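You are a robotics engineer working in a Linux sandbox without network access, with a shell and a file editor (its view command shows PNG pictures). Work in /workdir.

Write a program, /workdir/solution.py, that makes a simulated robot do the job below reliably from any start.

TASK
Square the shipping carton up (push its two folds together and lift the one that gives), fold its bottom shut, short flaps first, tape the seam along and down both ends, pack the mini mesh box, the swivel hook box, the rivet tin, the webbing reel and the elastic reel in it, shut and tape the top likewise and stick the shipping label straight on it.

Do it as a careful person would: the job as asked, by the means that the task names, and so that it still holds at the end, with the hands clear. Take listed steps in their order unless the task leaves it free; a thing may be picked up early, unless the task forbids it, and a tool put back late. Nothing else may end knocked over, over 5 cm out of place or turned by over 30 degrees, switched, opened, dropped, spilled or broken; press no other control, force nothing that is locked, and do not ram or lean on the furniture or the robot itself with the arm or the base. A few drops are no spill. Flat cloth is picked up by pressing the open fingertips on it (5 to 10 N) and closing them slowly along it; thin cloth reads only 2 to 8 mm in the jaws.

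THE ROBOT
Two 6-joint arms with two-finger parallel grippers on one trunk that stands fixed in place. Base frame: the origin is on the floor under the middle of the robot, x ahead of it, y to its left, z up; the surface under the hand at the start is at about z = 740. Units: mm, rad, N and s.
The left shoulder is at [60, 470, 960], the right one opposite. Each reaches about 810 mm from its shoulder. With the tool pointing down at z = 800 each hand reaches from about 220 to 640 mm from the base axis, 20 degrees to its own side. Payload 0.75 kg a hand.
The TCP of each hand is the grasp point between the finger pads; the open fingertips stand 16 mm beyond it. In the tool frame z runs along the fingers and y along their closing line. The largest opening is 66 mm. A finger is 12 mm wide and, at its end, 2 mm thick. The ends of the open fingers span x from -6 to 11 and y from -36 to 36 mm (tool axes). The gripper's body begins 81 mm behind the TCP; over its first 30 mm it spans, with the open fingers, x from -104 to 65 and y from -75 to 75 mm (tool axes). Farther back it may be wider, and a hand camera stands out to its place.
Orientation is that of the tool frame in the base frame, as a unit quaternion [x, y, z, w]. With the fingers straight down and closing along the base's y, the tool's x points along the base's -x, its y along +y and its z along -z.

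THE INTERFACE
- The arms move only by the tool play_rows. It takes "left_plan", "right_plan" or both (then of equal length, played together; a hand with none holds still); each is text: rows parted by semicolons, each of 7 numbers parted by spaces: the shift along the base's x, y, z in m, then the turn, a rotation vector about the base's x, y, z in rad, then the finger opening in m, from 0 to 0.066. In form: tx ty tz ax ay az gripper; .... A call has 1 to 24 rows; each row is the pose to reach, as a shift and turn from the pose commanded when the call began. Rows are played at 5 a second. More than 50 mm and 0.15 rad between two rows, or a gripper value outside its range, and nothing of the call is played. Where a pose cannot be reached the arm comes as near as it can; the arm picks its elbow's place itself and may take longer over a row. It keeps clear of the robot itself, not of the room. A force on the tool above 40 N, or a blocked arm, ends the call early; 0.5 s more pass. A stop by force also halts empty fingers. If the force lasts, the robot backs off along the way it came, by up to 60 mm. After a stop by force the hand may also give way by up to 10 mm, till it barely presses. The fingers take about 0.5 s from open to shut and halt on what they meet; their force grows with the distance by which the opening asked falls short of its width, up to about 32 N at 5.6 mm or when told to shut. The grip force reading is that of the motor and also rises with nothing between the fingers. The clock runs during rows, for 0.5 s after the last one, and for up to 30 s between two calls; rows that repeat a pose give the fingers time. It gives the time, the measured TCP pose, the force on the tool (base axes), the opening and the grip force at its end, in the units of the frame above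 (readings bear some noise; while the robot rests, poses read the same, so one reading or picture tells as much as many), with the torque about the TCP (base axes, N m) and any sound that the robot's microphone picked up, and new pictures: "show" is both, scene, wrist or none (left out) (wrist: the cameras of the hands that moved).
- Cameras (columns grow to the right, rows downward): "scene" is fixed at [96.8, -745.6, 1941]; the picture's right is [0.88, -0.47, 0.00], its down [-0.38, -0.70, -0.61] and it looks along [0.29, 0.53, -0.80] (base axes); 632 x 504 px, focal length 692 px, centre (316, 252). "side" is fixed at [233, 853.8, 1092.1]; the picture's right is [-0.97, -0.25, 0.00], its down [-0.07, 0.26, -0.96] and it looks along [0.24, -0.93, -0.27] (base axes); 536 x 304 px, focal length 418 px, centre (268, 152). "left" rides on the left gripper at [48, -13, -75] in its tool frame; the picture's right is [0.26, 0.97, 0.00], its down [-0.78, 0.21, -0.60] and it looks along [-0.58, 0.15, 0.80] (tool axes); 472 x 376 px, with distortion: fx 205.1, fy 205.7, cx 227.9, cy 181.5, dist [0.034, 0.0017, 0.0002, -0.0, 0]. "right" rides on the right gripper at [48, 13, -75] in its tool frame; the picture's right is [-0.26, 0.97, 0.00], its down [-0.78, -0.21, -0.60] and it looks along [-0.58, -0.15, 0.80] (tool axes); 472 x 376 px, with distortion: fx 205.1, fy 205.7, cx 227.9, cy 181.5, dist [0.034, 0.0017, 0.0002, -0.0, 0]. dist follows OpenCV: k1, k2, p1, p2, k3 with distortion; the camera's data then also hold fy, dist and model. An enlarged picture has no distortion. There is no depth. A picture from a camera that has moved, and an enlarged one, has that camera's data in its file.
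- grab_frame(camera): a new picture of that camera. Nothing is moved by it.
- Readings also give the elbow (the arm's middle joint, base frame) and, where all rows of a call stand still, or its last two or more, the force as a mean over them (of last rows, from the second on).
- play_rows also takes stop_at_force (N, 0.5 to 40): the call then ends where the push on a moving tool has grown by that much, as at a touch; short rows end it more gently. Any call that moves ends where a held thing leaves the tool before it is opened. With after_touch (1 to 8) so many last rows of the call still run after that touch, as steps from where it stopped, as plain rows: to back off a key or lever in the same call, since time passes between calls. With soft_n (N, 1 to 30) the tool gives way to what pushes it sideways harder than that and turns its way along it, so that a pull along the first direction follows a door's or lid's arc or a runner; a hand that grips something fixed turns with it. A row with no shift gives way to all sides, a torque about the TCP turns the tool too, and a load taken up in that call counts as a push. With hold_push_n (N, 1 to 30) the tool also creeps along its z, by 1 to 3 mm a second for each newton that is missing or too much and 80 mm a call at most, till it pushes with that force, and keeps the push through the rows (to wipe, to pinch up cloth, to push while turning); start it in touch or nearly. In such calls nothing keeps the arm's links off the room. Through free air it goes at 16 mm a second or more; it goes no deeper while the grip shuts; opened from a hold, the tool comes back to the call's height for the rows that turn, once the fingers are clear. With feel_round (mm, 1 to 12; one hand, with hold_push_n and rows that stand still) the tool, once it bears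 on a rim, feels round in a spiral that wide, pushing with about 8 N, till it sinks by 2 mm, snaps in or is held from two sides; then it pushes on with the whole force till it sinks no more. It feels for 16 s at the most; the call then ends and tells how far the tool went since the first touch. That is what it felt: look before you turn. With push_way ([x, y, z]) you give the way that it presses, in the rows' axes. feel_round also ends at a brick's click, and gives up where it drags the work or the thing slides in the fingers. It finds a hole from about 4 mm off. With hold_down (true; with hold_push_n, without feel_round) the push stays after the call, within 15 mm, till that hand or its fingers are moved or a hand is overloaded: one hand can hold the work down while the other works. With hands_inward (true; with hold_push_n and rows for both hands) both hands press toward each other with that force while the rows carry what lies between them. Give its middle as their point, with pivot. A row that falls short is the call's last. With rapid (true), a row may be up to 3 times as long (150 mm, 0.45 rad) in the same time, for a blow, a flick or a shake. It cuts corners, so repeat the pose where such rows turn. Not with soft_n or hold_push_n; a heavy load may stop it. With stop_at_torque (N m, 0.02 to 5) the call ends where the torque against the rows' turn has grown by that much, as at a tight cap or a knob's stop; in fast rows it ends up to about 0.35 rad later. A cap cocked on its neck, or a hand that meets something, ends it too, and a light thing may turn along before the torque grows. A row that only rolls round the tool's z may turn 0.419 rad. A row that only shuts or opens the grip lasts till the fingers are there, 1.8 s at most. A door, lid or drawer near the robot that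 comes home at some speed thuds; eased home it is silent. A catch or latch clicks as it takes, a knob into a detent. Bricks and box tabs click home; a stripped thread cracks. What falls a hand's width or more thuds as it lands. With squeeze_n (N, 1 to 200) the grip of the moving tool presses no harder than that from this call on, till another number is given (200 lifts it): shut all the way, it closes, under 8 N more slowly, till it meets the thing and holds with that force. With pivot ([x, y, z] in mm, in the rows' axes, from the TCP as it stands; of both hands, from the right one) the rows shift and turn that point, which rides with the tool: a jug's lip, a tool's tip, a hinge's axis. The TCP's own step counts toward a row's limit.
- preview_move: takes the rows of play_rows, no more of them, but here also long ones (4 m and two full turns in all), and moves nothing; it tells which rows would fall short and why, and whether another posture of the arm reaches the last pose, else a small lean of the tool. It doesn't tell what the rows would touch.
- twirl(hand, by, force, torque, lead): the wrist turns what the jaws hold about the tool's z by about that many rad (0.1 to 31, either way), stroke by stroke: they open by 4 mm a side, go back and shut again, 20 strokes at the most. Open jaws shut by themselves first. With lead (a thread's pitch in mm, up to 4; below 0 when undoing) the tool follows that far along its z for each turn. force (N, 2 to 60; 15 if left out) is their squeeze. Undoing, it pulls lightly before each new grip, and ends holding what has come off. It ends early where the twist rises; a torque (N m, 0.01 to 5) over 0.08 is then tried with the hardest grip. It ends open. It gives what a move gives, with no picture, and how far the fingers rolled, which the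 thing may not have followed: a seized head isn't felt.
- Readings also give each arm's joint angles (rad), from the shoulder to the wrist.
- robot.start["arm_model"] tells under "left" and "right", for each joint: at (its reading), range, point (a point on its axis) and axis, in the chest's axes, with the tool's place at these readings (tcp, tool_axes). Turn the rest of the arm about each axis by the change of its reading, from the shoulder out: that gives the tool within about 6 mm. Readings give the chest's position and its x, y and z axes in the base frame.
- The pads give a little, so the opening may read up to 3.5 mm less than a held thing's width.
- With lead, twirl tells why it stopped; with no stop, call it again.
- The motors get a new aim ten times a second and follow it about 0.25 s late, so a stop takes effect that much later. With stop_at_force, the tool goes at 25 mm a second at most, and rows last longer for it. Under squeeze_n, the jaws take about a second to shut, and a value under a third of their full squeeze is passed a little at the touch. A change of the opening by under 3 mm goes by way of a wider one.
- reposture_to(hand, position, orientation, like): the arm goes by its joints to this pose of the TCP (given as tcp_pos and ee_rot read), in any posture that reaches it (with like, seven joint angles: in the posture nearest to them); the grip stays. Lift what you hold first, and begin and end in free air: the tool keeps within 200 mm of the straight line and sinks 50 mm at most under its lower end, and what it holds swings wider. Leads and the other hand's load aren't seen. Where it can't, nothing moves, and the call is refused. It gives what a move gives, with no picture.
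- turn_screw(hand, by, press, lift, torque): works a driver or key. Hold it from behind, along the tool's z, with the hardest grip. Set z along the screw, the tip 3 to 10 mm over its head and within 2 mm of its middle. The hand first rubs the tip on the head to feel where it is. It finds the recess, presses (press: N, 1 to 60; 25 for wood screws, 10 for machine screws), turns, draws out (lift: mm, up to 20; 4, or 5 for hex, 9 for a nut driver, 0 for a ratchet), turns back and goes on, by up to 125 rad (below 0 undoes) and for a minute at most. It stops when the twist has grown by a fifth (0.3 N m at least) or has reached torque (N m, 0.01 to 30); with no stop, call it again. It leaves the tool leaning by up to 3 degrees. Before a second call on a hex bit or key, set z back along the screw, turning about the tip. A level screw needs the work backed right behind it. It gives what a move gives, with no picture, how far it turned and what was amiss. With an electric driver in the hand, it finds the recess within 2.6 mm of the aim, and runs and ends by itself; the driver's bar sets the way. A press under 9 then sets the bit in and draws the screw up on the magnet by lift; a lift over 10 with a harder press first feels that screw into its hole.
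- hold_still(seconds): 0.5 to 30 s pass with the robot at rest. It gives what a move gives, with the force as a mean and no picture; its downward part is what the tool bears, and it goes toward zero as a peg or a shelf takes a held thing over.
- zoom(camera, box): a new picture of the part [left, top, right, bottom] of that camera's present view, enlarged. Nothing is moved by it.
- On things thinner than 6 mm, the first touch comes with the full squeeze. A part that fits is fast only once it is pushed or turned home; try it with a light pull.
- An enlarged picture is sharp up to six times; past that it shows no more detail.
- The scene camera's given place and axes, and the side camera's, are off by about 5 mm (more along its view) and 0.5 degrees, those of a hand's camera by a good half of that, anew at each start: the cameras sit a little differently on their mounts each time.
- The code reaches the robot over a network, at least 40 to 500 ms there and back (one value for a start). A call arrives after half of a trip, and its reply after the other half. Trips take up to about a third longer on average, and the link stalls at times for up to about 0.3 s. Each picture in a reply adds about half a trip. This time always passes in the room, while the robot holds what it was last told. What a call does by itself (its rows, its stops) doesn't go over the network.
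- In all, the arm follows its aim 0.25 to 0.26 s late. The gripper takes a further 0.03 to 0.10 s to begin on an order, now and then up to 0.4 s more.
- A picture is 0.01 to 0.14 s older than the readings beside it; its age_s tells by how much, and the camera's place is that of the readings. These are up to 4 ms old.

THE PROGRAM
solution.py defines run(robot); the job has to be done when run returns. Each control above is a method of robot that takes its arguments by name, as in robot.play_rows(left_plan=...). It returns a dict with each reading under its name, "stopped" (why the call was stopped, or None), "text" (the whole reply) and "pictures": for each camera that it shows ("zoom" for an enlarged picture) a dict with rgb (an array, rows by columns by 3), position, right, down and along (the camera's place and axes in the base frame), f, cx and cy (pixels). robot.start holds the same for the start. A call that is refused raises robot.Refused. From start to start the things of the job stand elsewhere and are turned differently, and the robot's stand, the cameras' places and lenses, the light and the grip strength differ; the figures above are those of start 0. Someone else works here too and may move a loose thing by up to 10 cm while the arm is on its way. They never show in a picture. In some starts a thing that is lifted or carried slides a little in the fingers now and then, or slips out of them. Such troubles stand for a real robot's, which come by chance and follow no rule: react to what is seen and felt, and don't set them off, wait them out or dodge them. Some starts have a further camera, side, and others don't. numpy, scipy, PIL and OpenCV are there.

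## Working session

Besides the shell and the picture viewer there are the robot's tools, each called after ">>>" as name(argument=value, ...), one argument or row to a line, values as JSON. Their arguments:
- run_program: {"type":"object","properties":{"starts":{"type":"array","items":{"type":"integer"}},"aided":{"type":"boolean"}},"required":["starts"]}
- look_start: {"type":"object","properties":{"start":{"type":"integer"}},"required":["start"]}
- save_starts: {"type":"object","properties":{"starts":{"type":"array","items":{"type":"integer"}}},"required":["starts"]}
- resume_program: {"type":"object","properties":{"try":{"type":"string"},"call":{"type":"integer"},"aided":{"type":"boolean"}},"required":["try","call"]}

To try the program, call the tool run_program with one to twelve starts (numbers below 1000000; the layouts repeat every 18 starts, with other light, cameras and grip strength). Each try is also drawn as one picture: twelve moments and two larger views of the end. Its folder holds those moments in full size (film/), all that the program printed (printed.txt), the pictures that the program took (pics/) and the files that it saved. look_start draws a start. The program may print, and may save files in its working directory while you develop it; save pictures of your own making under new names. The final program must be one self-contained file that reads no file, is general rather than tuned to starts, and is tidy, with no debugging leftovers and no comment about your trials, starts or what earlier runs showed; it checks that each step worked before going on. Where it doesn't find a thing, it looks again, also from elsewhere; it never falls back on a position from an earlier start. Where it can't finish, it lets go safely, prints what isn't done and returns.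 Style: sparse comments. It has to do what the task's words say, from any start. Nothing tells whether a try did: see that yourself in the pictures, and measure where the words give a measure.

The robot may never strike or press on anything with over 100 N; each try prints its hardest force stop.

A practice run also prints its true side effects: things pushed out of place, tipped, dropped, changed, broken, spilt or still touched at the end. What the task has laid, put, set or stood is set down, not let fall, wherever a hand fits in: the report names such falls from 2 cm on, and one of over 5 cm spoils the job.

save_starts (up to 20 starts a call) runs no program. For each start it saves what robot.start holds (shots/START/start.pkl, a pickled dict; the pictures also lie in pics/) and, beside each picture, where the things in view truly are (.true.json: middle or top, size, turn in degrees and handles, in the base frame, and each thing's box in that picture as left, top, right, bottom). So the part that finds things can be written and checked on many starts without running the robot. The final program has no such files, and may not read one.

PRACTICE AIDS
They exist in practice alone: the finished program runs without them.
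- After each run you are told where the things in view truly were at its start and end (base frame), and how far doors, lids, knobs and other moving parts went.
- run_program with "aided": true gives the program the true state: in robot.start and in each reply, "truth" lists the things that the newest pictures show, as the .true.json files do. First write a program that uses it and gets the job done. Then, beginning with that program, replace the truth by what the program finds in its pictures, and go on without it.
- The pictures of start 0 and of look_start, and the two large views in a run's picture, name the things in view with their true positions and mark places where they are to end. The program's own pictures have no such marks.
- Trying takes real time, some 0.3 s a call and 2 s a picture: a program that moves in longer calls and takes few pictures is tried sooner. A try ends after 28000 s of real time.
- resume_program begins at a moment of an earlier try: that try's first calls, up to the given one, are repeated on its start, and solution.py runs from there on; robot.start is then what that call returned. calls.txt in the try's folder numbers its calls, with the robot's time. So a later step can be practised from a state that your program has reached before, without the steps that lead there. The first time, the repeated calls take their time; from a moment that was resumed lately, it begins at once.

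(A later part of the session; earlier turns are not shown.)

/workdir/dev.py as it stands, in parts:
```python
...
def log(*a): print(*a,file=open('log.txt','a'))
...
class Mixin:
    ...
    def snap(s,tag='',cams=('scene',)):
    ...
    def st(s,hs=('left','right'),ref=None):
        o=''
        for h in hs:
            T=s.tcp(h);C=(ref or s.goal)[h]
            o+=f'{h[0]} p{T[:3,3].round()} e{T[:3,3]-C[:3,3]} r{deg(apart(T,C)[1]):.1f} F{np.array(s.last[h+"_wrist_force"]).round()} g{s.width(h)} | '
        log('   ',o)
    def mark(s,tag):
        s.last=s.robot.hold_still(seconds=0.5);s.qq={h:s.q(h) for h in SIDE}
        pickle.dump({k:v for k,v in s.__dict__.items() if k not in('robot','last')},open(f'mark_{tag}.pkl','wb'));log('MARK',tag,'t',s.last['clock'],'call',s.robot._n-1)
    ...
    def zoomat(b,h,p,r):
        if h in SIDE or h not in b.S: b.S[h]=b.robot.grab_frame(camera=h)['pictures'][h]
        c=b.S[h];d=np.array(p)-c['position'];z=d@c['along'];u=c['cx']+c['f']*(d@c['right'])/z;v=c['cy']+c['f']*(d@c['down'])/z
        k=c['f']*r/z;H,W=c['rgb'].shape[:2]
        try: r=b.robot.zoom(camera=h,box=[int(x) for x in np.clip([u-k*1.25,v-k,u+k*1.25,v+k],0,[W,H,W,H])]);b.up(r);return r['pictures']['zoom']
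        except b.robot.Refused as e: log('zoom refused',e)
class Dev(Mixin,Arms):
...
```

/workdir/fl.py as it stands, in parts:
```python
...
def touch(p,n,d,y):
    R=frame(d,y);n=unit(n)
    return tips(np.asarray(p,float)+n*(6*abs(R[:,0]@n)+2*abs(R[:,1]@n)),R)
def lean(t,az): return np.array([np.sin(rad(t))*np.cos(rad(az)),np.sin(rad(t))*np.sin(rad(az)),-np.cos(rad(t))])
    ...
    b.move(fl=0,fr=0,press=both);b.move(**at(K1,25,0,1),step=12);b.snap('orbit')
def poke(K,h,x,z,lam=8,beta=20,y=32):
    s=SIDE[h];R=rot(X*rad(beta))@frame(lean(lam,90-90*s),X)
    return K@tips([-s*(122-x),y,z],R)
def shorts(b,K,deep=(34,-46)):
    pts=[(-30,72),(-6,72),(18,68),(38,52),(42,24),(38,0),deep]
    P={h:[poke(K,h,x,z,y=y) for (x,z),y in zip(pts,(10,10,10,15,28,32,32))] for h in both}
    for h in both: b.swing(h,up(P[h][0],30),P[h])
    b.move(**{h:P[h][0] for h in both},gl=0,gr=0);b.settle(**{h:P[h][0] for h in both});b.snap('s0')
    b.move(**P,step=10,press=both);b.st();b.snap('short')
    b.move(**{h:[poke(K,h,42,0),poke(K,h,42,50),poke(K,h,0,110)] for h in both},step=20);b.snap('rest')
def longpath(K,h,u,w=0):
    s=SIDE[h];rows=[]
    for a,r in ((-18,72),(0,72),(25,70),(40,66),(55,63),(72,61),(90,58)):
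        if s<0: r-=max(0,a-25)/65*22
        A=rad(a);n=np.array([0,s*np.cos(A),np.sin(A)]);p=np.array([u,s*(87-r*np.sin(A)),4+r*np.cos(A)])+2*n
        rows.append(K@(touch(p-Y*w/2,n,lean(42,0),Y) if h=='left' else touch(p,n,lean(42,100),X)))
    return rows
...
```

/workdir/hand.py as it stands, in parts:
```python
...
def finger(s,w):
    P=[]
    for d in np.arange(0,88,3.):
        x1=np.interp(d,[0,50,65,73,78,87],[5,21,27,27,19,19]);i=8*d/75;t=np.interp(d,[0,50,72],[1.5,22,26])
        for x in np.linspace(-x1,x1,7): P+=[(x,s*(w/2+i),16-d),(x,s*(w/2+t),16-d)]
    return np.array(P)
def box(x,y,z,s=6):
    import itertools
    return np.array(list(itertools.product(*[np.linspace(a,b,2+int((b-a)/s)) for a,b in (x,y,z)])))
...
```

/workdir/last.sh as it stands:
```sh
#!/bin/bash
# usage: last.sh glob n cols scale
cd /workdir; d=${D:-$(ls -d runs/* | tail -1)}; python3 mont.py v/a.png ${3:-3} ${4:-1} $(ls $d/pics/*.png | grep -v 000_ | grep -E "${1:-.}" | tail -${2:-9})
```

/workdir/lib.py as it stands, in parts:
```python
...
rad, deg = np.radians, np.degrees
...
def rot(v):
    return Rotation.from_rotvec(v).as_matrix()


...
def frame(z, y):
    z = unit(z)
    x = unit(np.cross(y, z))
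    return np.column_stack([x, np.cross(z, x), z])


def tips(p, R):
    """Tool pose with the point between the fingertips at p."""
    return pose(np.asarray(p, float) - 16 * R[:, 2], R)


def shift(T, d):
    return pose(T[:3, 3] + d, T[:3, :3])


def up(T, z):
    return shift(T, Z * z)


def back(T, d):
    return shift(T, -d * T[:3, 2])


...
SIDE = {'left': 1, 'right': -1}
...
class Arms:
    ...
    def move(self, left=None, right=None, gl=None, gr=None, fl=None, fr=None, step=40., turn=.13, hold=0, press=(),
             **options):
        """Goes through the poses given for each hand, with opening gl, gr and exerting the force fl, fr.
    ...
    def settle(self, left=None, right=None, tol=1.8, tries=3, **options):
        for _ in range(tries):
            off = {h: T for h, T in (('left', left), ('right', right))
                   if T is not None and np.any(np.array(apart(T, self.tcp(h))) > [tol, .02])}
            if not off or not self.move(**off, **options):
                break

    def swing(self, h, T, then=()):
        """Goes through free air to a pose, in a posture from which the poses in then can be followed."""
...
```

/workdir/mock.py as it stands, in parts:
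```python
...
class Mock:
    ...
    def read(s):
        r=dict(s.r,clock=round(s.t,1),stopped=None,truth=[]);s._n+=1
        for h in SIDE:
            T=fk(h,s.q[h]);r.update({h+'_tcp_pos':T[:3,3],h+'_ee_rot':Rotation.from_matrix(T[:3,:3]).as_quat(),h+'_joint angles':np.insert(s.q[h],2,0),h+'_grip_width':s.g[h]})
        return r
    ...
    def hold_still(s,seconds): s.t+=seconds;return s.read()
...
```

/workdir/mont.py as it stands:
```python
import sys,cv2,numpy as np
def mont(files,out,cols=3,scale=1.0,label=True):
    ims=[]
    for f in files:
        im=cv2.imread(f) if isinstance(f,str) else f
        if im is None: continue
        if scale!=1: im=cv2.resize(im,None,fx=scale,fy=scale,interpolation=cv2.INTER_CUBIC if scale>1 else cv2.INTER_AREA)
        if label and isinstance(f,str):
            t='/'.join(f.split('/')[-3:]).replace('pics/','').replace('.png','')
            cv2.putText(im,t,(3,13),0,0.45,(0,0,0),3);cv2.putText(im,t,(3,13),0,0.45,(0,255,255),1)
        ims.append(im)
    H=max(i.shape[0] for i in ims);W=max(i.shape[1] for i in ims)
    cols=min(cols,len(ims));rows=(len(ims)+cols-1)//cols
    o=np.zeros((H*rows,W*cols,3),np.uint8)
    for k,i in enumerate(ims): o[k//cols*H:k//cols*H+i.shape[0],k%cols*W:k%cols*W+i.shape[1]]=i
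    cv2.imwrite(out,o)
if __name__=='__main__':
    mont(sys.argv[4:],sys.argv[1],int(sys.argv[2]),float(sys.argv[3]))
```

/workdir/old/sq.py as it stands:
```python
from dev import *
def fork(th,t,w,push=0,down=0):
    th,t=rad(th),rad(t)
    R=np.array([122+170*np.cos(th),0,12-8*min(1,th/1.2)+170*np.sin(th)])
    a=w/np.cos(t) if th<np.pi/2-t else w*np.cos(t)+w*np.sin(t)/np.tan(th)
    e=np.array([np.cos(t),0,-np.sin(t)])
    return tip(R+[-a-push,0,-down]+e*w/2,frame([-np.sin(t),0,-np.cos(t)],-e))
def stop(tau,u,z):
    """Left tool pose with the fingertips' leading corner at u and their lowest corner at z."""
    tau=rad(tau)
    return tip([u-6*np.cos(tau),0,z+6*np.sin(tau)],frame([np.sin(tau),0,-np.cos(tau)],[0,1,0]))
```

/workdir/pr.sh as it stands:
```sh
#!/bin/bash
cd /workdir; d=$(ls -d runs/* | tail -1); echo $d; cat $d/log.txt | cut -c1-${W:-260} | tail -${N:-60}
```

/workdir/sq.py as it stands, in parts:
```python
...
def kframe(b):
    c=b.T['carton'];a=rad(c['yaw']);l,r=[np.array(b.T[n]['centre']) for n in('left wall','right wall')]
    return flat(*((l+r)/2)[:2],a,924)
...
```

>>> resume_program(
  try="runs/038_start13",
  call=55,
  aided=true,
)

```text
start 13: the program ran to its end; ended at 140 s after 44 calls; force stops 1, the hardest at 43 N; side effects: order carton back bottom is still touched; picture: runs/051_start13/film.png
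truly, at the start (base frame, mm): shipping carton middle [465.0, 38.0, 742.0], turned -100.0 degrees; mini mesh box middle [406.0, 343.0, 762.0], turned 97.0 degrees; shipping carton inside top [421.0, 46.0, 828.0], turned -100.0 degrees; swivel hook box middle [496.0, 309.0, 757.0], turned 97.0 degrees; rivet tin middle [484.0, 410.0, 756.0], turned 97.0 degrees; webbing reel middle [583.0, 314.0, 759.0], turned 97.0 degrees; elastic reel middle [571.0, 413.0, 765.0], turned 97.0 degrees; shipping label middle [672.0, -316.0, 815.0], turned -122.0 degrees; picking tray middle [496.0, 354.0, 746.0], turned 97.0 degrees; shipping carton back bottom flap middle [342.0, -112.0, 752.0], turned to 0.0 degrees (shut 90.0, open 0.0); shipping carton front bottom flap middle [373.0, 55.0, 742.0], turned to 0.0 degrees (shut 90.0, open 0.0); shipping carton back wall middle [435.0, -129.0, 752.0], turned to 178.0 degrees (shut 90.0, open 0.0); shipping carton left bottom flap middle [383.0, 89.0, 749.0], turned to 0.0 degrees (shut 90.0, open 0.0); shipping carton left wall middle [471.0, 73.0, 749.0], turned to 2.0 degrees (shut 90.0, open 0.0); shipping carton left top flap middle [560.0, 57.0, 749.0], turned to 0.0 degrees (shut 90.0, open 0.0); shipping carton back top flap middle [527.0, -146.0, 752.0], turned to 0.0 degrees (shut 90.0, open 0.0)
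truly, at the end (base frame, mm): shipping carton middle [356.0, -78.0, 876.0], turned -39.0 degrees; mini mesh box middle [406.0, 343.0, 762.0], turned 97.0 degrees; shipping carton inside top [410.0, -10.0, 921.0], turned -39.0 degrees; swivel hook box middle [496.0, 309.0, 757.0], turned 97.0 degrees; rivet tin middle [484.0, 410.0, 756.0], turned 97.0 degrees; webbing reel middle [583.0, 314.0, 759.0], turned 97.0 degrees; elastic reel middle [571.0, 413.0, 765.0], turned 97.0 degrees; shipping label middle [672.0, -316.0, 815.0], turned -122.0 degrees; shipping carton back bottom flap middle [466.0, 55.0, 970.0], turned to 1.8 degrees (shut 90.0, open 0.0); shipping carton left bottom flap middle [349.0, 38.0, 929.0], turned to 82.4 degrees (shut 90.0, open 0.0); shipping carton back wall middle [467.0, 56.0, 876.0], turned to 90.9 degrees (shut 90.0, open 0.0); shipping carton front bottom flap middle [361.0, -70.0, 969.0], turned to 12.5 degrees (shut 90.0, open 0.0); shipping carton right bottom flap middle [474.0, -61.0, 934.0], turned to 75.2 degrees (shut 90.0, open 0.0); shipping carton left wall middle [317.0, 66.0, 876.0], turned to 89.1 degrees (shut 90.0, open 0.0); shipping carton right wall middle [506.0, -88.0, 876.0], turned to 89.1 degrees (shut 90.0, open 0.0); shipping carton back top flap middle [465.0, 53.0, 783.0], turned to 4.3 degrees (shut 90.0, open 0.0)
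truly, parts that move: shipping carton back bottom flap turns from 90 (shut) to 0 (open) degrees: 0 at the start, -1.2 to 6.1 on the way, 1.8 at the end; shipping carton front bottom flap turns from 90 (shut) to 0 (open) degrees: 0 at the start, 0 to 33.3 on the way, 12.5 at the end; shipping carton back wall turns from 90 (shut) to 0 (open) degrees: 178 at the start, 87.9 to 178 on the way, 90.9 at the end; shipping carton left bottom flap turns from 90 (shut) to 0 (open) degrees: 0 at the start, 0 to 123.7 on the way, 82.4 at the end; shipping carton left wall turns from 90 (shut) to 0 (open) degrees: 2 at the start, 2 to 92.1 on the way, 89.1 at the end; shipping carton left top flap turns from 90 (shut) to 0 (open) degrees: 0 at the start, 0 to 1.1 on the way, 1.1 at the end; shipping carton back top flap turns from 90 (shut) to 0 (open) degrees: 0 at the start, 0 to 4.7 on the way, 4.3 at the end; shipping carton right bottom flap turns from 90 (shut) to 0 (open) degrees: -0 at the start, -0 to 132.6 on the way, 75.2 at the end
```

```bash
cd /workdir && ./pr.sh; ./last.sh 'scene|zoom' 12 4 0.7
```

```text
runs/051_start13
resumed
[] t=77.3 carton[332  -1 876]y-89.0t90 LW=92 RW=92 
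[s0] t=88.5 BW=88 carton[332  -1 876]y-89.0t90 LW=92 RW=92 
    l p[445.  86. 911.] e[ 0.7 -7.6 18. ] r3.1 F[ 5. -7. 19.] g0.0 | r p[447. -81. 913.] e[-0.1  6.1 19.8] r2.5 F[ 3.  5. 16.] g0.0 | 
[short] t=93.5 BW=91 carton[311   5 872]y-89.0t87 LBF=124 LW=89 RBF=133 RW=89 
[rest] t=96.3 BW=92 carton[318   6 876]y-89.0t90 FBF=16 LBF=88 LW=88 RBF=75 RW=88 
MARK sh t 97.6 call 13
    l p[264.  37. 909.] e[-3.4  3.3  0.9] r1.8 F[-7.  8.  8.] g51.5 | r p[ 491. -139.  906.] e[ 3.3 -9.9 -1.5] r1.8 F[ 1. -8.  6.] g0.0 | 
[orbit] t=115.2 BW=91 carton[ 329 -102  876]y-38.0t90 FBF=12 LBF=82 LW=89 RBF=74 RW=89 
MARK or t 116.3 call 24
[l0] t=128.9 BW=91 carton[ 329 -102  876]y-38.0t90 FBF=12 FTF=3 LBF=82 LW=89 RBF=74 
    l p[ 410.   39. 1009.] e[28.5 26.6  2.9] r3.3 F[-0. 18.  4.] g55.6 | r p[ 323.  -81. 1009.] e[-1.5 -0.4  3.8] r0.1 F[-10. -15.   6.] g0.0 | 
[broken] t=131.4 BBF=6 BW=91 carton[341 -87 876]y-40.0t90 FBF=12 LBF=82 LW=89 RBF=74 RW=89 
STOP 133.5 stopped in row 8 (right hand): the force on the tool passed its limit at 43 N (the readings are from after the stop); th
    l p[ 429.   55. 1005.] e[0. 0. 0.] r0.0 F[ 3. -2.  2.] g53.7 | r p[ 337.  -66. 1004.] e[0. 0. 0.] r0.0 F[-3. -4. -1.] g0.0 | 
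[near] t=133.5 BBF=5 BW=91 carton[356 -71 876]y-41.0t90 FBF=12 FTF=-2 LBF=82 LW=89 RBF=75 RW=89 
STOP 136.3 stopped in row 11 (left hand): the arm was blocked (hand on something outside); the commanded pose is now the measured o
    l p[431.  53. 991.] e[-1.6  4.8 -6.9] r1.3 F[1. 0. 2.] g54.1 | r p[ 338.  -69. 1003.] e[-0.1  0.1  0. ] r0.2 F[-2. -1.  0.] g0.0 | 
[far] t=137.4 BBF=5 BTF=4 BW=91 carton[357 -74 876]y-40.0t90 FBF=12 LBF=82 LW=89 RBF=75 RW=89 
[hold] t=138.7 BBF=2 BTF=4 BW=91 carton[356 -78 876]y-39.0t90 FBF=12 LBF=82 LW=89 RBF=75 RW=89 
    l p[430.  52. 991.] e[-2.6  4.  -7.4] r1.5 F[1. 0. 2.] g54.0 | r p[ 305. -132. 1073.] e[0. 0. 0.] r0.0 F[3. 4. 2.] g0.0 | 
MARK lo t 140.0 call 44
```

View /workdir/v/a.png

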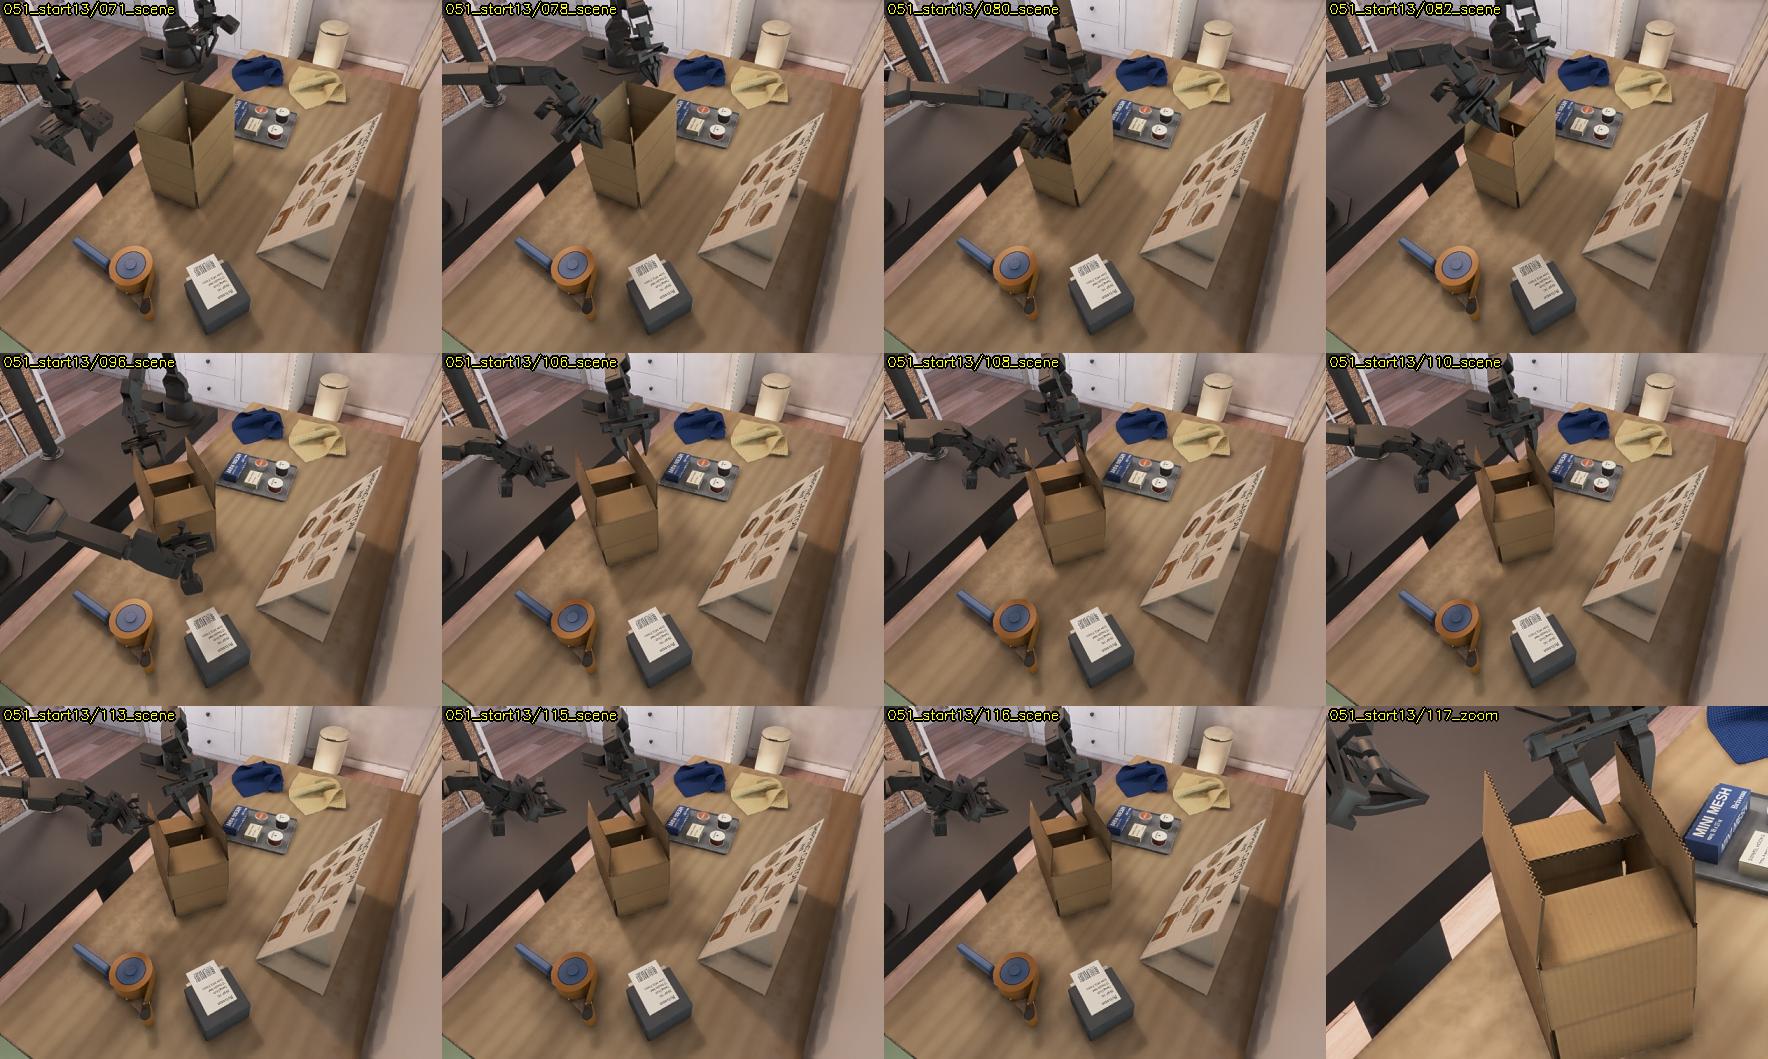

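```bash
cd /workdir && for r in 039 040 041 042 043 044 045 046 048; do echo == $r; grep -h '^\[' runs/${r}_start13/log.txt | sed -E 's/carton\[[^]]*\]y[-0-9.]+t[0-9]+//; s/(LW|RW|BW|[A-Z]TF)=[-0-9]+ //g' | tr '\n' ';' | cut -c1-900; echo; done
```

```text
== 039
[left] t=96.3  LBF=7 ;[rel] t=104.9  ;[right] t=115.3  RBF=87 ;[rel] t=123.5  RBF=50 ;[both] t=126.7  RBF=50 ;

== 040
[] t=81.8  ;[left] t=87.4  LBF=2 ;[left] t=89.2  LBF=2 ;[rel] t=97.2  ;[] t=100.5  ;[right] t=106.5  RBF=2 ;[right] t=108.3  RBF=2 ;[rel] t=116.3  ;[] t=119.6  ;

== 041
[] t=77.3  ;

== 042
[] t=77.3  ;[orbit] t=93.7  ;[385.  -31.5 924. ];[s0] t=107.0  ;[s45] t=109.4  LBF=53 RBF=16 ;[s130] t=111.7  LBF=109 RBF=4 ;[held] t=111.7  LBF=111 RBF=4 ;[rel] t=120.4  LBF=65 RBF=4 ;[353.5   2.  924. ];[l0] t=127.6  LBF=65 RBF=4 ;[l45] t=130.1 BBF=2  FBF=2 LBF=65 RBF=4 ;[l90] t=133.1 BBF=2  LBF=65 RBF=4 ;[hold] t=135.2  LBF=65 RBF=4 ;

== 043
[] t=77.3  ;[419.   3. 924.];[s0] t=86.2  ;[2] t=88.0  LBF=19 RBF=18 ;[3] t=89.7  LBF=42 RBF=44 ;[5] t=91.3  LBF=78 RBF=84 ;[7] t=92.8  LBF=109 RBF=126 ;[f] t=93.8  LBF=114 RBF=128 ;[held] t=93.8  LBF=115 RBF=128 ;[rel] t=106.5  LBF=69 RBF=78 ;[later] t=106.5  LBF=69 RBF=78 ;

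== 044
[orbit] t=127.8  LBF=69 RBF=77 ;[383.  -33.5 924. ];[l0] t=141.8  LBF=69 RBF=77 ;[l20] t=143.8 BBF=7  FBF=5 LBF=69 RBF=77 ;[l45] t=145.0 BBF=8  FBF=5 LBF=69 RBF=77 ;[l90] t=147.5 BBF=2  LBF=69 RBF=77 ;[hold] t=149.7  LBF=69 RBF=77 ;

== 045
[] t=77.3  ;[s0] t=86.3  ;[short] t=90.4  LBF=87 RBF=99 ;[narrow] t=91.7  LBF=90 RBF=102 ;[25] t=93.5  FBF=6 LBF=93 RBF=102 ;[45] t=94.9  FBF=25 LBF=88 RBF=91 ;[70] t=96.8  FBF=38 LBF=90 RBF=101 ;[out] t=99.0  FBF=26 LBF=80 RBF=88 ;[in] t=104.3  FBF=14 LBF=87 RBF=100 ;[narrow] t=105.2 BBF=-2  LBF=82 RBF=100 ;[25] t=106.9 BBF=6  LBF=84 RBF=95 ;[45] t=108.3 BBF=20  LBF=86 RBF=93 ;[70] t=109.1 BBF=24  LBF=87 RBF=90 ;[out] t=110.6 BBF=15  LBF=86 RBF=87 ;

== 046
[] t=77.3  ;[s0] t=86.3  ;[short] t=90.4  LBF=95 RBF=103 ;[0] t=91.7  LBF=96 RBF=104 ;[30] t=93.6  FBF=16 LBF=94 RBF=101 ;[42] t=94.7  FBF=21 LBF=92 RBF=96 ;[55] t=97.5  FBF=40 LBF=90 RBF=89 ;[out] t=100.3  FBF=11 LBF=76 RBF=85 ;

== 048
[] t=77.3  ;[s0] t=85.8  ;[short] t=89.8  LBF=93 RBF=106 ;[over] t=93.0  LBF=46 RBF=53 ;[in] t=95.4  FBF=2 LBF=91 RBF=90 ;[28] t=97.8  FBF=4 LBF=88 RBF=104 ;[40] t=99.3 BBF=9  FBF=12 LBF=88 RBF=104 ;[55] t=100.6 BBF=13  FBF=13 LBF=88 RBF=105 ;[70] t=102.5 BBF=13  FBF=14 LBF=88 RBF=105 ;[out] t=106.7  LBF=50 RBF=61 ;
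```

```bash
cd /workdir
python3 - <<'E'
s=open('fl.py').read()
a=s.index('def poke');b=s.index('def longpath')
s=s[:a]+'''def poke(K,h,x,z,lam=8,beta=20,y=32):
    s=SIDE[h];R=rot(X*rad(beta))@frame(lean(lam,90-90*s),-X)
    return K@tips([-s*(122-x),y,z],R)
def shorts(b,K,deep=dict(left=(30,-50),right=(40,-36))):
    pts=[(-30,72),(-6,72),(18,68),(38,52),(42,24),(38,0)]
    P={h:[poke(K,h,x,z,y=y) for (x,z),y in zip(pts+[deep[h]],(10,10,10,15,28,32,32))] for h in both}
    for h in both: b.swing(h,up(P[h][0],30),P[h])
    b.move(**{h:P[h][0] for h in both},gl=0,gr=0);b.settle(**{h:P[h][0] for h in both})
    b.move(**P,step=10,press=both);b.st();b.snap('short');b.robot.hold_still(seconds=10)
    b.move(**{h:[poke(K,h,42,0),poke(K,h,42,30)] for h in both},step=6);b.snap('rest')
    b.move(**{h:[poke(K,h,42,60),poke(K,h,0,110)] for h in both},step=30);b.snap('rest')
'''+s[b:]
open('fl.py','w').write(s)
E
python3 mock.py
```

```text
  reposture left [-0.4 -0.   0.4 -1.9 -2.4  0.7]
  ! fl.py 10 {'lease': -29}
  ! fl.py 42 {'hands': 19}
  ! fl.py 42 {'hands': 18}
t 115 calls 42
```

>>> resume_program(
  try="runs/038_start13",
  call=55,
  aided=true,
)

```text
start 13: the program ran to its end; ended at 145 s after 47 calls; force stops 0; side effects: order carton back bottom is still touched; picture: runs/052_start13/film.png
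truly, at the start (base frame, mm): shipping carton middle [465.0, 38.0, 742.0], turned -100.0 degrees; mini mesh box middle [406.0, 343.0, 762.0], turned 97.0 degrees; shipping carton inside top [421.0, 46.0, 828.0], turned -100.0 degrees; swivel hook box middle [496.0, 309.0, 757.0], turned 97.0 degrees; rivet tin middle [484.0, 410.0, 756.0], turned 97.0 degrees; webbing reel middle [583.0, 314.0, 759.0], turned 97.0 degrees; elastic reel middle [571.0, 413.0, 765.0], turned 97.0 degrees; shipping label middle [672.0, -316.0, 815.0], turned -122.0 degrees; picking tray middle [496.0, 354.0, 746.0], turned 97.0 degrees; shipping carton back bottom flap middle [342.0, -112.0, 752.0], turned to 0.0 degrees (shut 90.0, open 0.0); shipping carton front bottom flap middle [373.0, 55.0, 742.0], turned to 0.0 degrees (shut 90.0, open 0.0); shipping carton back wall middle [435.0, -129.0, 752.0], turned to 178.0 degrees (shut 90.0, open 0.0); shipping carton left bottom flap middle [383.0, 89.0, 749.0], turned to 0.0 degrees (shut 90.0, open 0.0); shipping carton left wall middle [471.0, 73.0, 749.0], turned to 2.0 degrees (shut 90.0, open 0.0); shipping carton left top flap middle [560.0, 57.0, 749.0], turned to 0.0 degrees (shut 90.0, open 0.0); shipping carton back top flap middle [527.0, -146.0, 752.0], turned to 0.0 degrees (shut 90.0, open 0.0)
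truly, at the end (base frame, mm): shipping carton middle [306.0, -138.0, 873.0], turned -39.0 degrees; mini mesh box middle [406.0, 343.0, 762.0], turned 97.0 degrees; shipping carton inside top [360.0, -71.0, 918.0], turned -39.0 degrees; swivel hook box middle [496.0, 309.0, 757.0], turned 97.0 degrees; rivet tin middle [484.0, 410.0, 756.0], turned 97.0 degrees; webbing reel middle [583.0, 314.0, 759.0], turned 97.0 degrees; elastic reel middle [571.0, 413.0, 765.0], turned 97.0 degrees; shipping label middle [672.0, -316.0, 815.0], turned -122.0 degrees; shipping carton back bottom flap middle [410.0, -6.0, 969.0], turned to 5.8 degrees (shut 90.0, open 0.0); shipping carton front bottom flap middle [325.0, -114.0, 953.0], turned to 47.5 degrees (shut 90.0, open 0.0); shipping carton left bottom flap middle [298.0, -21.0, 923.0], turned to 86.7 degrees (shut 90.0, open 0.0); shipping carton back wall middle [413.0, -1.0, 875.0], turned to 89.6 degrees (shut 90.0, open 0.0); shipping carton left wall middle [264.0, 7.0, 874.0], turned to 90.4 degrees (shut 90.0, open 0.0); shipping carton right bottom flap middle [420.0, -120.0, 923.0], turned to 87.5 degrees (shut 90.0, open 0.0); shipping carton back top flap middle [419.0, 5.0, 782.0], turned to -9.8 degrees (shut 90.0, open 0.0); shipping carton right wall middle [455.0, -146.0, 874.0], turned to 90.4 degrees (shut 90.0, open 0.0)
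truly, parts that move: shipping carton back bottom flap turns from 90 (shut) to 0 (open) degrees: 0 at the start, 0 to 10.3 on the way, 5.8 at the end; shipping carton front bottom flap turns from 90 (shut) to 0 (open) degrees: 0 at the start, 0 to 86.7 on the way, 47.5 at the end; shipping carton back wall turns from 90 (shut) to 0 (open) degrees: 178 at the start, 87.9 to 178 on the way, 89.6 at the end; shipping carton left bottom flap turns from 90 (shut) to 0 (open) degrees: 0 at the start, 0 to 141.9 on the way, 86.7 at the end; shipping carton left wall turns from 90 (shut) to 0 (open) degrees: 2 at the start, 2 to 92.1 on the way, 90.4 at the end; shipping carton left top flap turns from 90 (shut) to 0 (open) degrees: 0 at the start, 0 to 0 on the way, 0 at the end; shipping carton back top flap turns from 90 (shut) to 0 (open) degrees: 0 at the start, -9.8 to 1.8 on the way, -9.8 at the end; shipping carton right bottom flap turns from 90 (shut) to 0 (open) degrees: -0 at the start, -0 to 137.6 on the way, 87.5 at the end
```

```bash
cd /workdir && ./pr.sh; ./last.sh 'scene|zoom' 12 4 0.7
```

```text
runs/052_start13
resumed
[] t=77.3 carton[332  -1 876]y-89.0t90 LW=92 RW=92 
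    l p[441.  94. 892.] e[-3.2 -3.6  3.4] r1.0 F[ 0. -4.  9.] g0.0 | r p[443. -77. 902.] e[-4.1  4.  -1.1] r0.6 F[1. 4. 5.] g0.2 | 
[short] t=89.5 BW=89 carton[341   1 876]y-89.0t90 LBF=142 LW=91 RBF=135 RW=91 
[rest] t=103.5 BW=91 carton[339   4 876]y-89.0t90 LBF=86 LW=89 RBF=83 RW=89 
[rest] t=105.1 BW=91 carton[339   4 876]y-89.0t90 LBF=86 LW=89 RBF=83 RW=89 
MARK sh t 106.3 call 16
    l p[263.  34. 910.] e[-5.   0.8  1.8] r2.3 F[-7.  9.  5.] g51.7 | r p[ 491. -135.  909.] e[ 3.5 -6.6  1.1] r1.8 F[ 2. -7.  5.] g0.2 | 
[orbit] t=123.7 BW=88 carton[ 332 -105  876]y-37.0t90 LBF=86 LW=92 RBF=83 RW=92 
MARK or t 124.9 call 27
[l0] t=134.4 BTF=2 BW=88 carton[ 332 -105  876]y-37.0t90 LBF=86 LW=92 RBF=83 
    l p[ 397.   27. 1008.] e[17.9 14.3  2. ] r1.9 F[-2. 11.  2.] g54.8 | r p[ 323.  -81. 1003.] e[-1.3 -0.6 -2. ] r0.7 F[-7. -8.  2.] g0.2 | 
[broken] t=136.9 BBF=10 BW=90 carton[337 -97 876]y-37.0t90 FBF=20 LBF=86 LW=90 RBF=83 RW=90 
    l p[ 380.   14. 1005.] e[ 1.6  1.4 -0.4] r0.4 F[-2.  5.  0.] g53.7 | r p[333. -70. 953.] e[2.6 2.3 7. ] r1.4 F[2. 2. 8.] g0.2 | 
[near] t=139.3 BW=90 carton[ 322 -117  874]y-36.0t86 FBF=84 FTF=11 LBF=89 LW=90 RBF=89 RW=90 
    l p[378.  -4. 972.] e[19.4 10.3 26.1] r3.0 F[-0.  4. 34.] g55.6 | r p[332. -72. 948.] e[ 1.1 -0.1  1.6] r0.6 F[-1. -1.  6.] g0.2 | 
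[far] t=142.7 BBF=4 BW=92 carton[ 314 -130  872]y-36.0t89 FBF=87 FTF=18 LBF=90 LW=88 RBF=89 RW=88 
[hold] t=143.9 BBF=6 BTF=-10 BW=90 carton[ 306 -138  873]y-39.0t89 FBF=48 LBF=87 LW=90 RBF=88 RW=90 
    l p[371. -10. 971.] e[12.6  4.4 25.4] r3.5 F[ 1.  1. 32.] g54.3 | r p[ 303. -130. 1021.] e[0. 0. 0.] r0.0 F[3. 3. 1.] g0.2 | 
MARK lo t 145.3 call 47
```

```bash
cd /workdir
python3 - <<'E'
s=open('fl.py').read()
s=s[:s.index('def longpath')]
s+='''def onflap(K,h,a,r,u=-20,w=54):
    s=SIDE[h];A=rad(a);n=np.array([0,s*np.cos(A),np.sin(A)]);p=np.array([u,s*(87-r*np.sin(A)),4+r*np.cos(A)])+2*n
    return K@(touch(p-Y*w/2,n,lean(42,0),Y) if h=='left' else touch(p,n,lean(42,100),X))
def longs(b,K):
    L=lambda *p:[onflap(K,'left',*x) for x in p];R=lambda *p:[onflap(K,'right',*x) for x in p];y=K[:3,1]
    wall=lambda o,z:shift(R((0,z))[0],-o*y)
    b.move(**{h:[back(b.goal[h],20),up(back(b.goal[h],50),140)] for h in both})
    l0=shift(L((0,36))[0],14*y)
    b.swing('right',wall(18,110),R((0,72),(90,40)));b.swing('left',up(l0,90),L((0,36),(90,58)))
    b.move(left=l0,right=wall(18,72),gl=54,gr=0);b.settle(left=l0,right=wall(18,72))
    b.move(left=L((0,36)),right=wall(0,72),step=8,press=both)
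    b.move(right=R((20,70)),fl=-6*y,step=8,press=both)
    b.move(right=R((45,64)),fl=-2*y,step=8,press=both);b.st();b.snap('near45')
    b.move(right=[wall(15,50),wall(15,-12),wall(0,-12)],left=[shift(L((0,36))[0],6*y),shift(L((0,72))[0],6*y),L((0,72))[0]],fl=0,step=12,press=both)
    b.move(left=L((20,70)),fl=-6*y,step=8,press=both)
    b.move(left=L((40,66)),fl=-2*y,step=8,press=both);b.st();b.snap('far40')
    b.move(left=L((25,68)),right=[wall(15,-12),wall(15,50),wall(0,66)],fl=-1*y,step=15,press=both)
    b.move(right=R((25,66),(45,58),(65,50),(90,38)),step=10,press=both);b.move(fr=-5*Z);b.st();b.snap('near')
    b.move(left=L((40,66),(55,63),(72,61),(90,58)),fl=0,step=10,press=both);b.move(fl=-7*Z);b.st();b.snap('far')
    b.move(right=back(b.goal['right'],100),fr=0);b.snap('hold');b.st();b.zoomat('scene',K[:3,3],200)
'''
open('fl.py','w').write(s)
E
cat > solution.py <<'E'
import sys
sys.path.insert(0,'/workdir')
from fl import *
@guard
def run(robot):
    b=Dev(robot);b.snap()
    K=kframe(b);longs(b,K)
    b.mark('lo')
E
cp runs/052_start13/mark_or.pkl resume.pkl; python3 mock.py; grep -n hold_still runs/052_start13/calls.txt | tail -5; cat > cm.sh <<'E'
#!/bin/bash
# cm.sh run tag : copies the mark and prints the call number
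cd /workdir; d=$(ls -d runs/$1*); cp $d/mark_$2.pkl resume.pkl; t=$(grep "MARK $2 " $d/log.txt | awk '{print $4}'); echo $d t=$t; grep hold_still $d/calls.txt | tail -8 | cut -c1-80
E
chmod +x cm.sh
```

```text
  ! fl.py 36 {'rease': 14}
  ! fl.py 36 {'rease': 14}
  ! fl.py 37 {'rease': 17}
  ! fl.py 41 {'rease': 13}
  ! fl.py 42 {'rease': 15}
  ! fl.py 43 {'rease': 15}
  ! fl.py 44 {'rease': 13}
  ! fl.py 46 {'hands': 21}
t 81 calls 26
55:55 76.6 s hold_still
66:66 100.1 s hold_still
71:71 106.3 s hold_still
82:82 124.9 s hold_still
102:102 145.3 s hold_still
```

>>> resume_program(
  try="runs/052_start13",
  call=82,
  aided=true,
)

```text
start 13: the program ran to its end; ended at 158 s after 28 calls; force stops 0; side effects: order carton back bottom is still touched; picture: runs/053_start13/film.png
truly, at the start (base frame, mm): shipping carton middle [465.0, 38.0, 742.0], turned -100.0 degrees; mini mesh box middle [406.0, 343.0, 762.0], turned 97.0 degrees; shipping carton inside top [421.0, 46.0, 828.0], turned -100.0 degrees; swivel hook box middle [496.0, 309.0, 757.0], turned 97.0 degrees; rivet tin middle [484.0, 410.0, 756.0], turned 97.0 degrees; webbing reel middle [583.0, 314.0, 759.0], turned 97.0 degrees; elastic reel middle [571.0, 413.0, 765.0], turned 97.0 degrees; shipping label middle [672.0, -316.0, 815.0], turned -122.0 degrees; picking tray middle [496.0, 354.0, 746.0], turned 97.0 degrees; shipping carton back bottom flap middle [342.0, -112.0, 752.0], turned to 0.0 degrees (shut 90.0, open 0.0); shipping carton front bottom flap middle [373.0, 55.0, 742.0], turned to 0.0 degrees (shut 90.0, open 0.0); shipping carton back wall middle [435.0, -129.0, 752.0], turned to 178.0 degrees (shut 90.0, open 0.0); shipping carton left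 bottom flap middle [383.0, 89.0, 749.0], turned to 0.0 degrees (shut 90.0, open 0.0); shipping carton left wall middle [471.0, 73.0, 749.0], turned to 2.0 degrees (shut 90.0, open 0.0); shipping carton left top flap middle [560.0, 57.0, 749.0], turned to 0.0 degrees (shut 90.0, open 0.0); shipping carton back top flap middle [527.0, -146.0, 752.0], turned to 0.0 degrees (shut 90.0, open 0.0)
truly, at the end (base frame, mm): shipping carton middle [313.0, -136.0, 876.0], turned -40.0 degrees; mini mesh box middle [406.0, 343.0, 762.0], turned 97.0 degrees; shipping carton inside top [368.0, -69.0, 921.0], turned -40.0 degrees; swivel hook box middle [496.0, 309.0, 757.0], turned 97.0 degrees; rivet tin middle [484.0, 410.0, 756.0], turned 97.0 degrees; webbing reel middle [583.0, 314.0, 759.0], turned 97.0 degrees; elastic reel middle [571.0, 413.0, 765.0], turned 97.0 degrees; shipping label middle [672.0, -316.0, 815.0], turned -122.0 degrees; shipping carton back bottom flap middle [408.0, -11.0, 967.0], turned to 22.0 degrees (shut 90.0, open 0.0); shipping carton left bottom flap middle [306.0, -16.0, 924.0], turned to 88.6 degrees (shut 90.0, open 0.0); shipping carton front bottom flap middle [334.0, -111.0, 954.0], turned to 49.9 degrees (shut 90.0, open 0.0); shipping carton back wall middle [419.0, 2.0, 876.0], turned to 87.9 degrees (shut 90.0, open 0.0); shipping carton left wall middle [272.0, 11.0, 876.0], turned to 92.1 degrees (shut 90.0, open 0.0); shipping carton right bottom flap middle [425.0, -119.0, 923.0], turned to 89.4 degrees (shut 90.0, open 0.0); shipping carton back top flap middle [421.0, 4.0, 783.0], turned to -4.7 degrees (shut 90.0, open 0.0); shipping carton right wall middle [460.0, -145.0, 876.0], turned to 92.1 degrees (shut 90.0,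 open 0.0)
truly, parts that move: shipping carton back bottom flap turns from 90 (shut) to 0 (open) degrees: 0 at the start, 0 to 25.4 on the way, 22 at the end; shipping carton front bottom flap turns from 90 (shut) to 0 (open) degrees: 0 at the start, 0 to 90.3 on the way, 49.9 at the end; shipping carton back wall turns from 90 (shut) to 0 (open) degrees: 178 at the start, 87.9 to 178 on the way, 87.9 at the end; shipping carton left bottom flap turns from 90 (shut) to 0 (open) degrees: 0 at the start, 0 to 142.1 on the way, 88.6 at the end; shipping carton left wall turns from 90 (shut) to 0 (open) degrees: 2 at the start, 2 to 92.1 on the way, 92.1 at the end; shipping carton left top flap turns from 90 (shut) to 0 (open) degrees: 0 at the start, 0 to 0 on the way, 0 at the end; shipping carton back top flap turns from 90 (shut) to 0 (open) degrees: 0 at the start, -4.7 to 1.6 on the way, -4.7 at the end; shipping carton right bottom flap turns from 90 (shut) to 0 (open) degrees: -0 at the start, -0 to 137.2 on the way, 89.4 at the end
```

```bash
cd /workdir && ./pr.sh; ./last.sh 'scene|zoom' 6 3 0.8
```

```text
runs/053_start13
resumed
[] t=124.5 BW=88 carton[ 331 -106  876]y-38.0t90 LBF=86 LW=92 RBF=83 RW=92 
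    l p[400.  34. 978.] e[3.4 0.1 2. ] r0.7 F[2. 3. 2.] g54.6 | r p[335. -66. 992.] e[1.2 0.3 4.9] r0.8 F[-5. -6.  4.] g0.0 | 
[near45] t=140.5 BBF=5 BW=91 carton[339 -97 876]y-35.0t90 FBF=39 LBF=88 LW=89 RBF=85 RW=89 
    l p[ 385.    7. 1008.] e[13.7  5.3 13.4] r2.1 F[-1. 10.  6.] g54.3 | r p[ 302. -108.  927.] e[-1.1 -2.5 -0.5] r0.5 F[-5. -6.  1.] g0.0 | 
[far40] t=146.3 BBF=25 BW=90 carton[ 338 -106  876]y-36.0t90 FBF=16 FTF=2 LBF=86 LW=90 RBF=84 RW=90 
    l p[ 379.   11. 1010.] e[-0.3 -1.7  5.7] r0.5 F[ 2. -4.  0.] g53.7 | r p[329. -71. 945.] e[-1.2 -0.2 -0.7] r0.3 F[2. 2. 8.] g0.0 | 
[near] t=152.5 BBF=8 BW=92 carton[ 330 -123  875]y-33.0t88 FBF=88 FTF=10 LBF=90 LW=88 RBF=90 RW=88 
    l p[381.  -2. 968.] e[22.9 12.2 22.2] r3.0 F[ 5. -3. 30.] g56.4 | r p[329. -74. 941.] e[-1.9 -3.  -4.8] r0.5 F[-1. -2.  9.] g0.0 | 
[far] t=155.9 BBF=18 BW=92 carton[ 325 -129  875]y-34.0t90 FBF=90 FTF=12 LBF=90 LW=88 RBF=90 RW=88 
[hold] t=157.1 BBF=22 BTF=-5 BW=88 carton[ 313 -136  876]y-40.0t90 FBF=50 LBF=89 LW=92 RBF=89 RW=92 
    l p[373.  -8. 967.] e[14.5  6.7 20.9] r2.9 F[ 4. -2. 24.] g54.8 | r p[ 302. -129. 1025.] e[0. 0. 0.] r0.0 F[4. 4. 0.] g0.0 | 
MARK lo t 158.4 call 28
```

View /workdir/v/a.png

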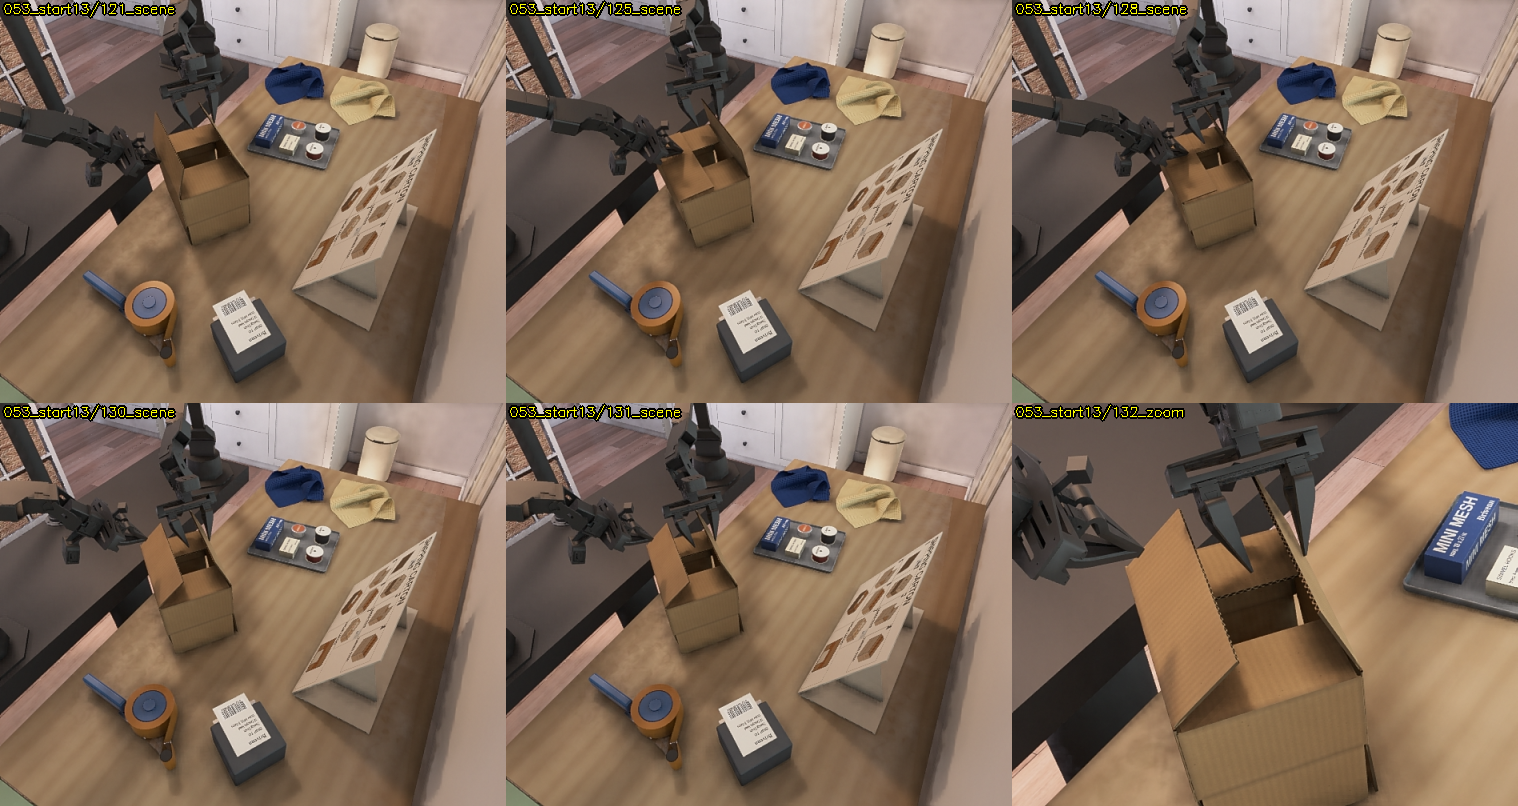

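```bash
cd /workdir
python3 - <<'E'
s=open('fl.py').read()
s=s[:s.index('def longs')]
s+='''def longs(b,K):
    L=lambda *p:[onflap(K,'left',*x) for x in p];R=lambda *p:[onflap(K,'right',*x) for x in p];y=K[:3,1]
    wall=lambda o,z,u=-20:shift(R((0,z,u))[0],-o*y)
    b.move(**{h:[back(b.goal[h],20),up(back(b.goal[h],50),140)] for h in both})
    l0=shift(L((0,36))[0],14*y)
    b.swing('right',wall(18,110),R((0,72),(90,40)));b.swing('left',up(l0,90),L((0,36),(90,58)))
    b.move(left=l0,right=wall(18,70),gl=54,gr=0);b.settle(left=l0,right=wall(18,70))
    b.move(left=L((0,36)),right=wall(0,70),step=8,press=both)
    b.move(right=R((20,70)),fl=-8*y,step=8,press=both)
    b.move(right=R((40,70),(55,70)),fl=-3*y,step=8,press=both);b.st();b.snap('near45')
    b.move(right=R((40,70),(15,70))+[wall(15,60),wall(15,-12),wall(0,-12)],fl=0,step=15,press=both)
    b.move(left=[shift(L((0,36))[0],8*y),shift(L((0,64))[0],8*y),L((0,64))[0]],step=12,press=both)
    b.move(left=L((20,64)),fl=-7*y,step=8,press=both)
    b.move(left=L((40,64),(50,64)),fl=-4*y,step=8,press=both);b.st();b.snap('far40')
    b.move(left=L((40,64),(25,64)),fl=0,step=15,press=both)
    b.move(right=[wall(15,-12),wall(15,50,30),wall(0,62,30)],step=15,press=both)
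    b.move(right=R(*[(a,62,30) for a in (25,45,65,90)]),step=10,press=both);b.move(fr=-5*Z);b.st();b.snap('near')
    b.move(left=L((40,64),(55,64),(72,64),(90,62)),step=10,press=both);b.move(fl=-7*Z);b.st();b.snap('far')
    b.move(right=back(b.goal['right'],100),fr=0);b.snap('hold');b.st();b.zoomat('scene',K[:3,3],200)
'''
open('fl.py','w').write(s)
E
python3 mock.py
```

```text
  ! fl.py 36 {'rease': 14}
  ! fl.py 36 {'rease': 14}
  ! fl.py 37 {'rease': 17}
  ! fl.py 41 {'rease': 13}
  ! fl.py 42 {'rease': 15}
  ! fl.py 43 {'rease': 15}
  ! fl.py 44 {'rease': 15}
  ! fl.py 45 {'rease': 15}
  ! fl.py 46 {'rease': 13}
t 86 calls 28
```

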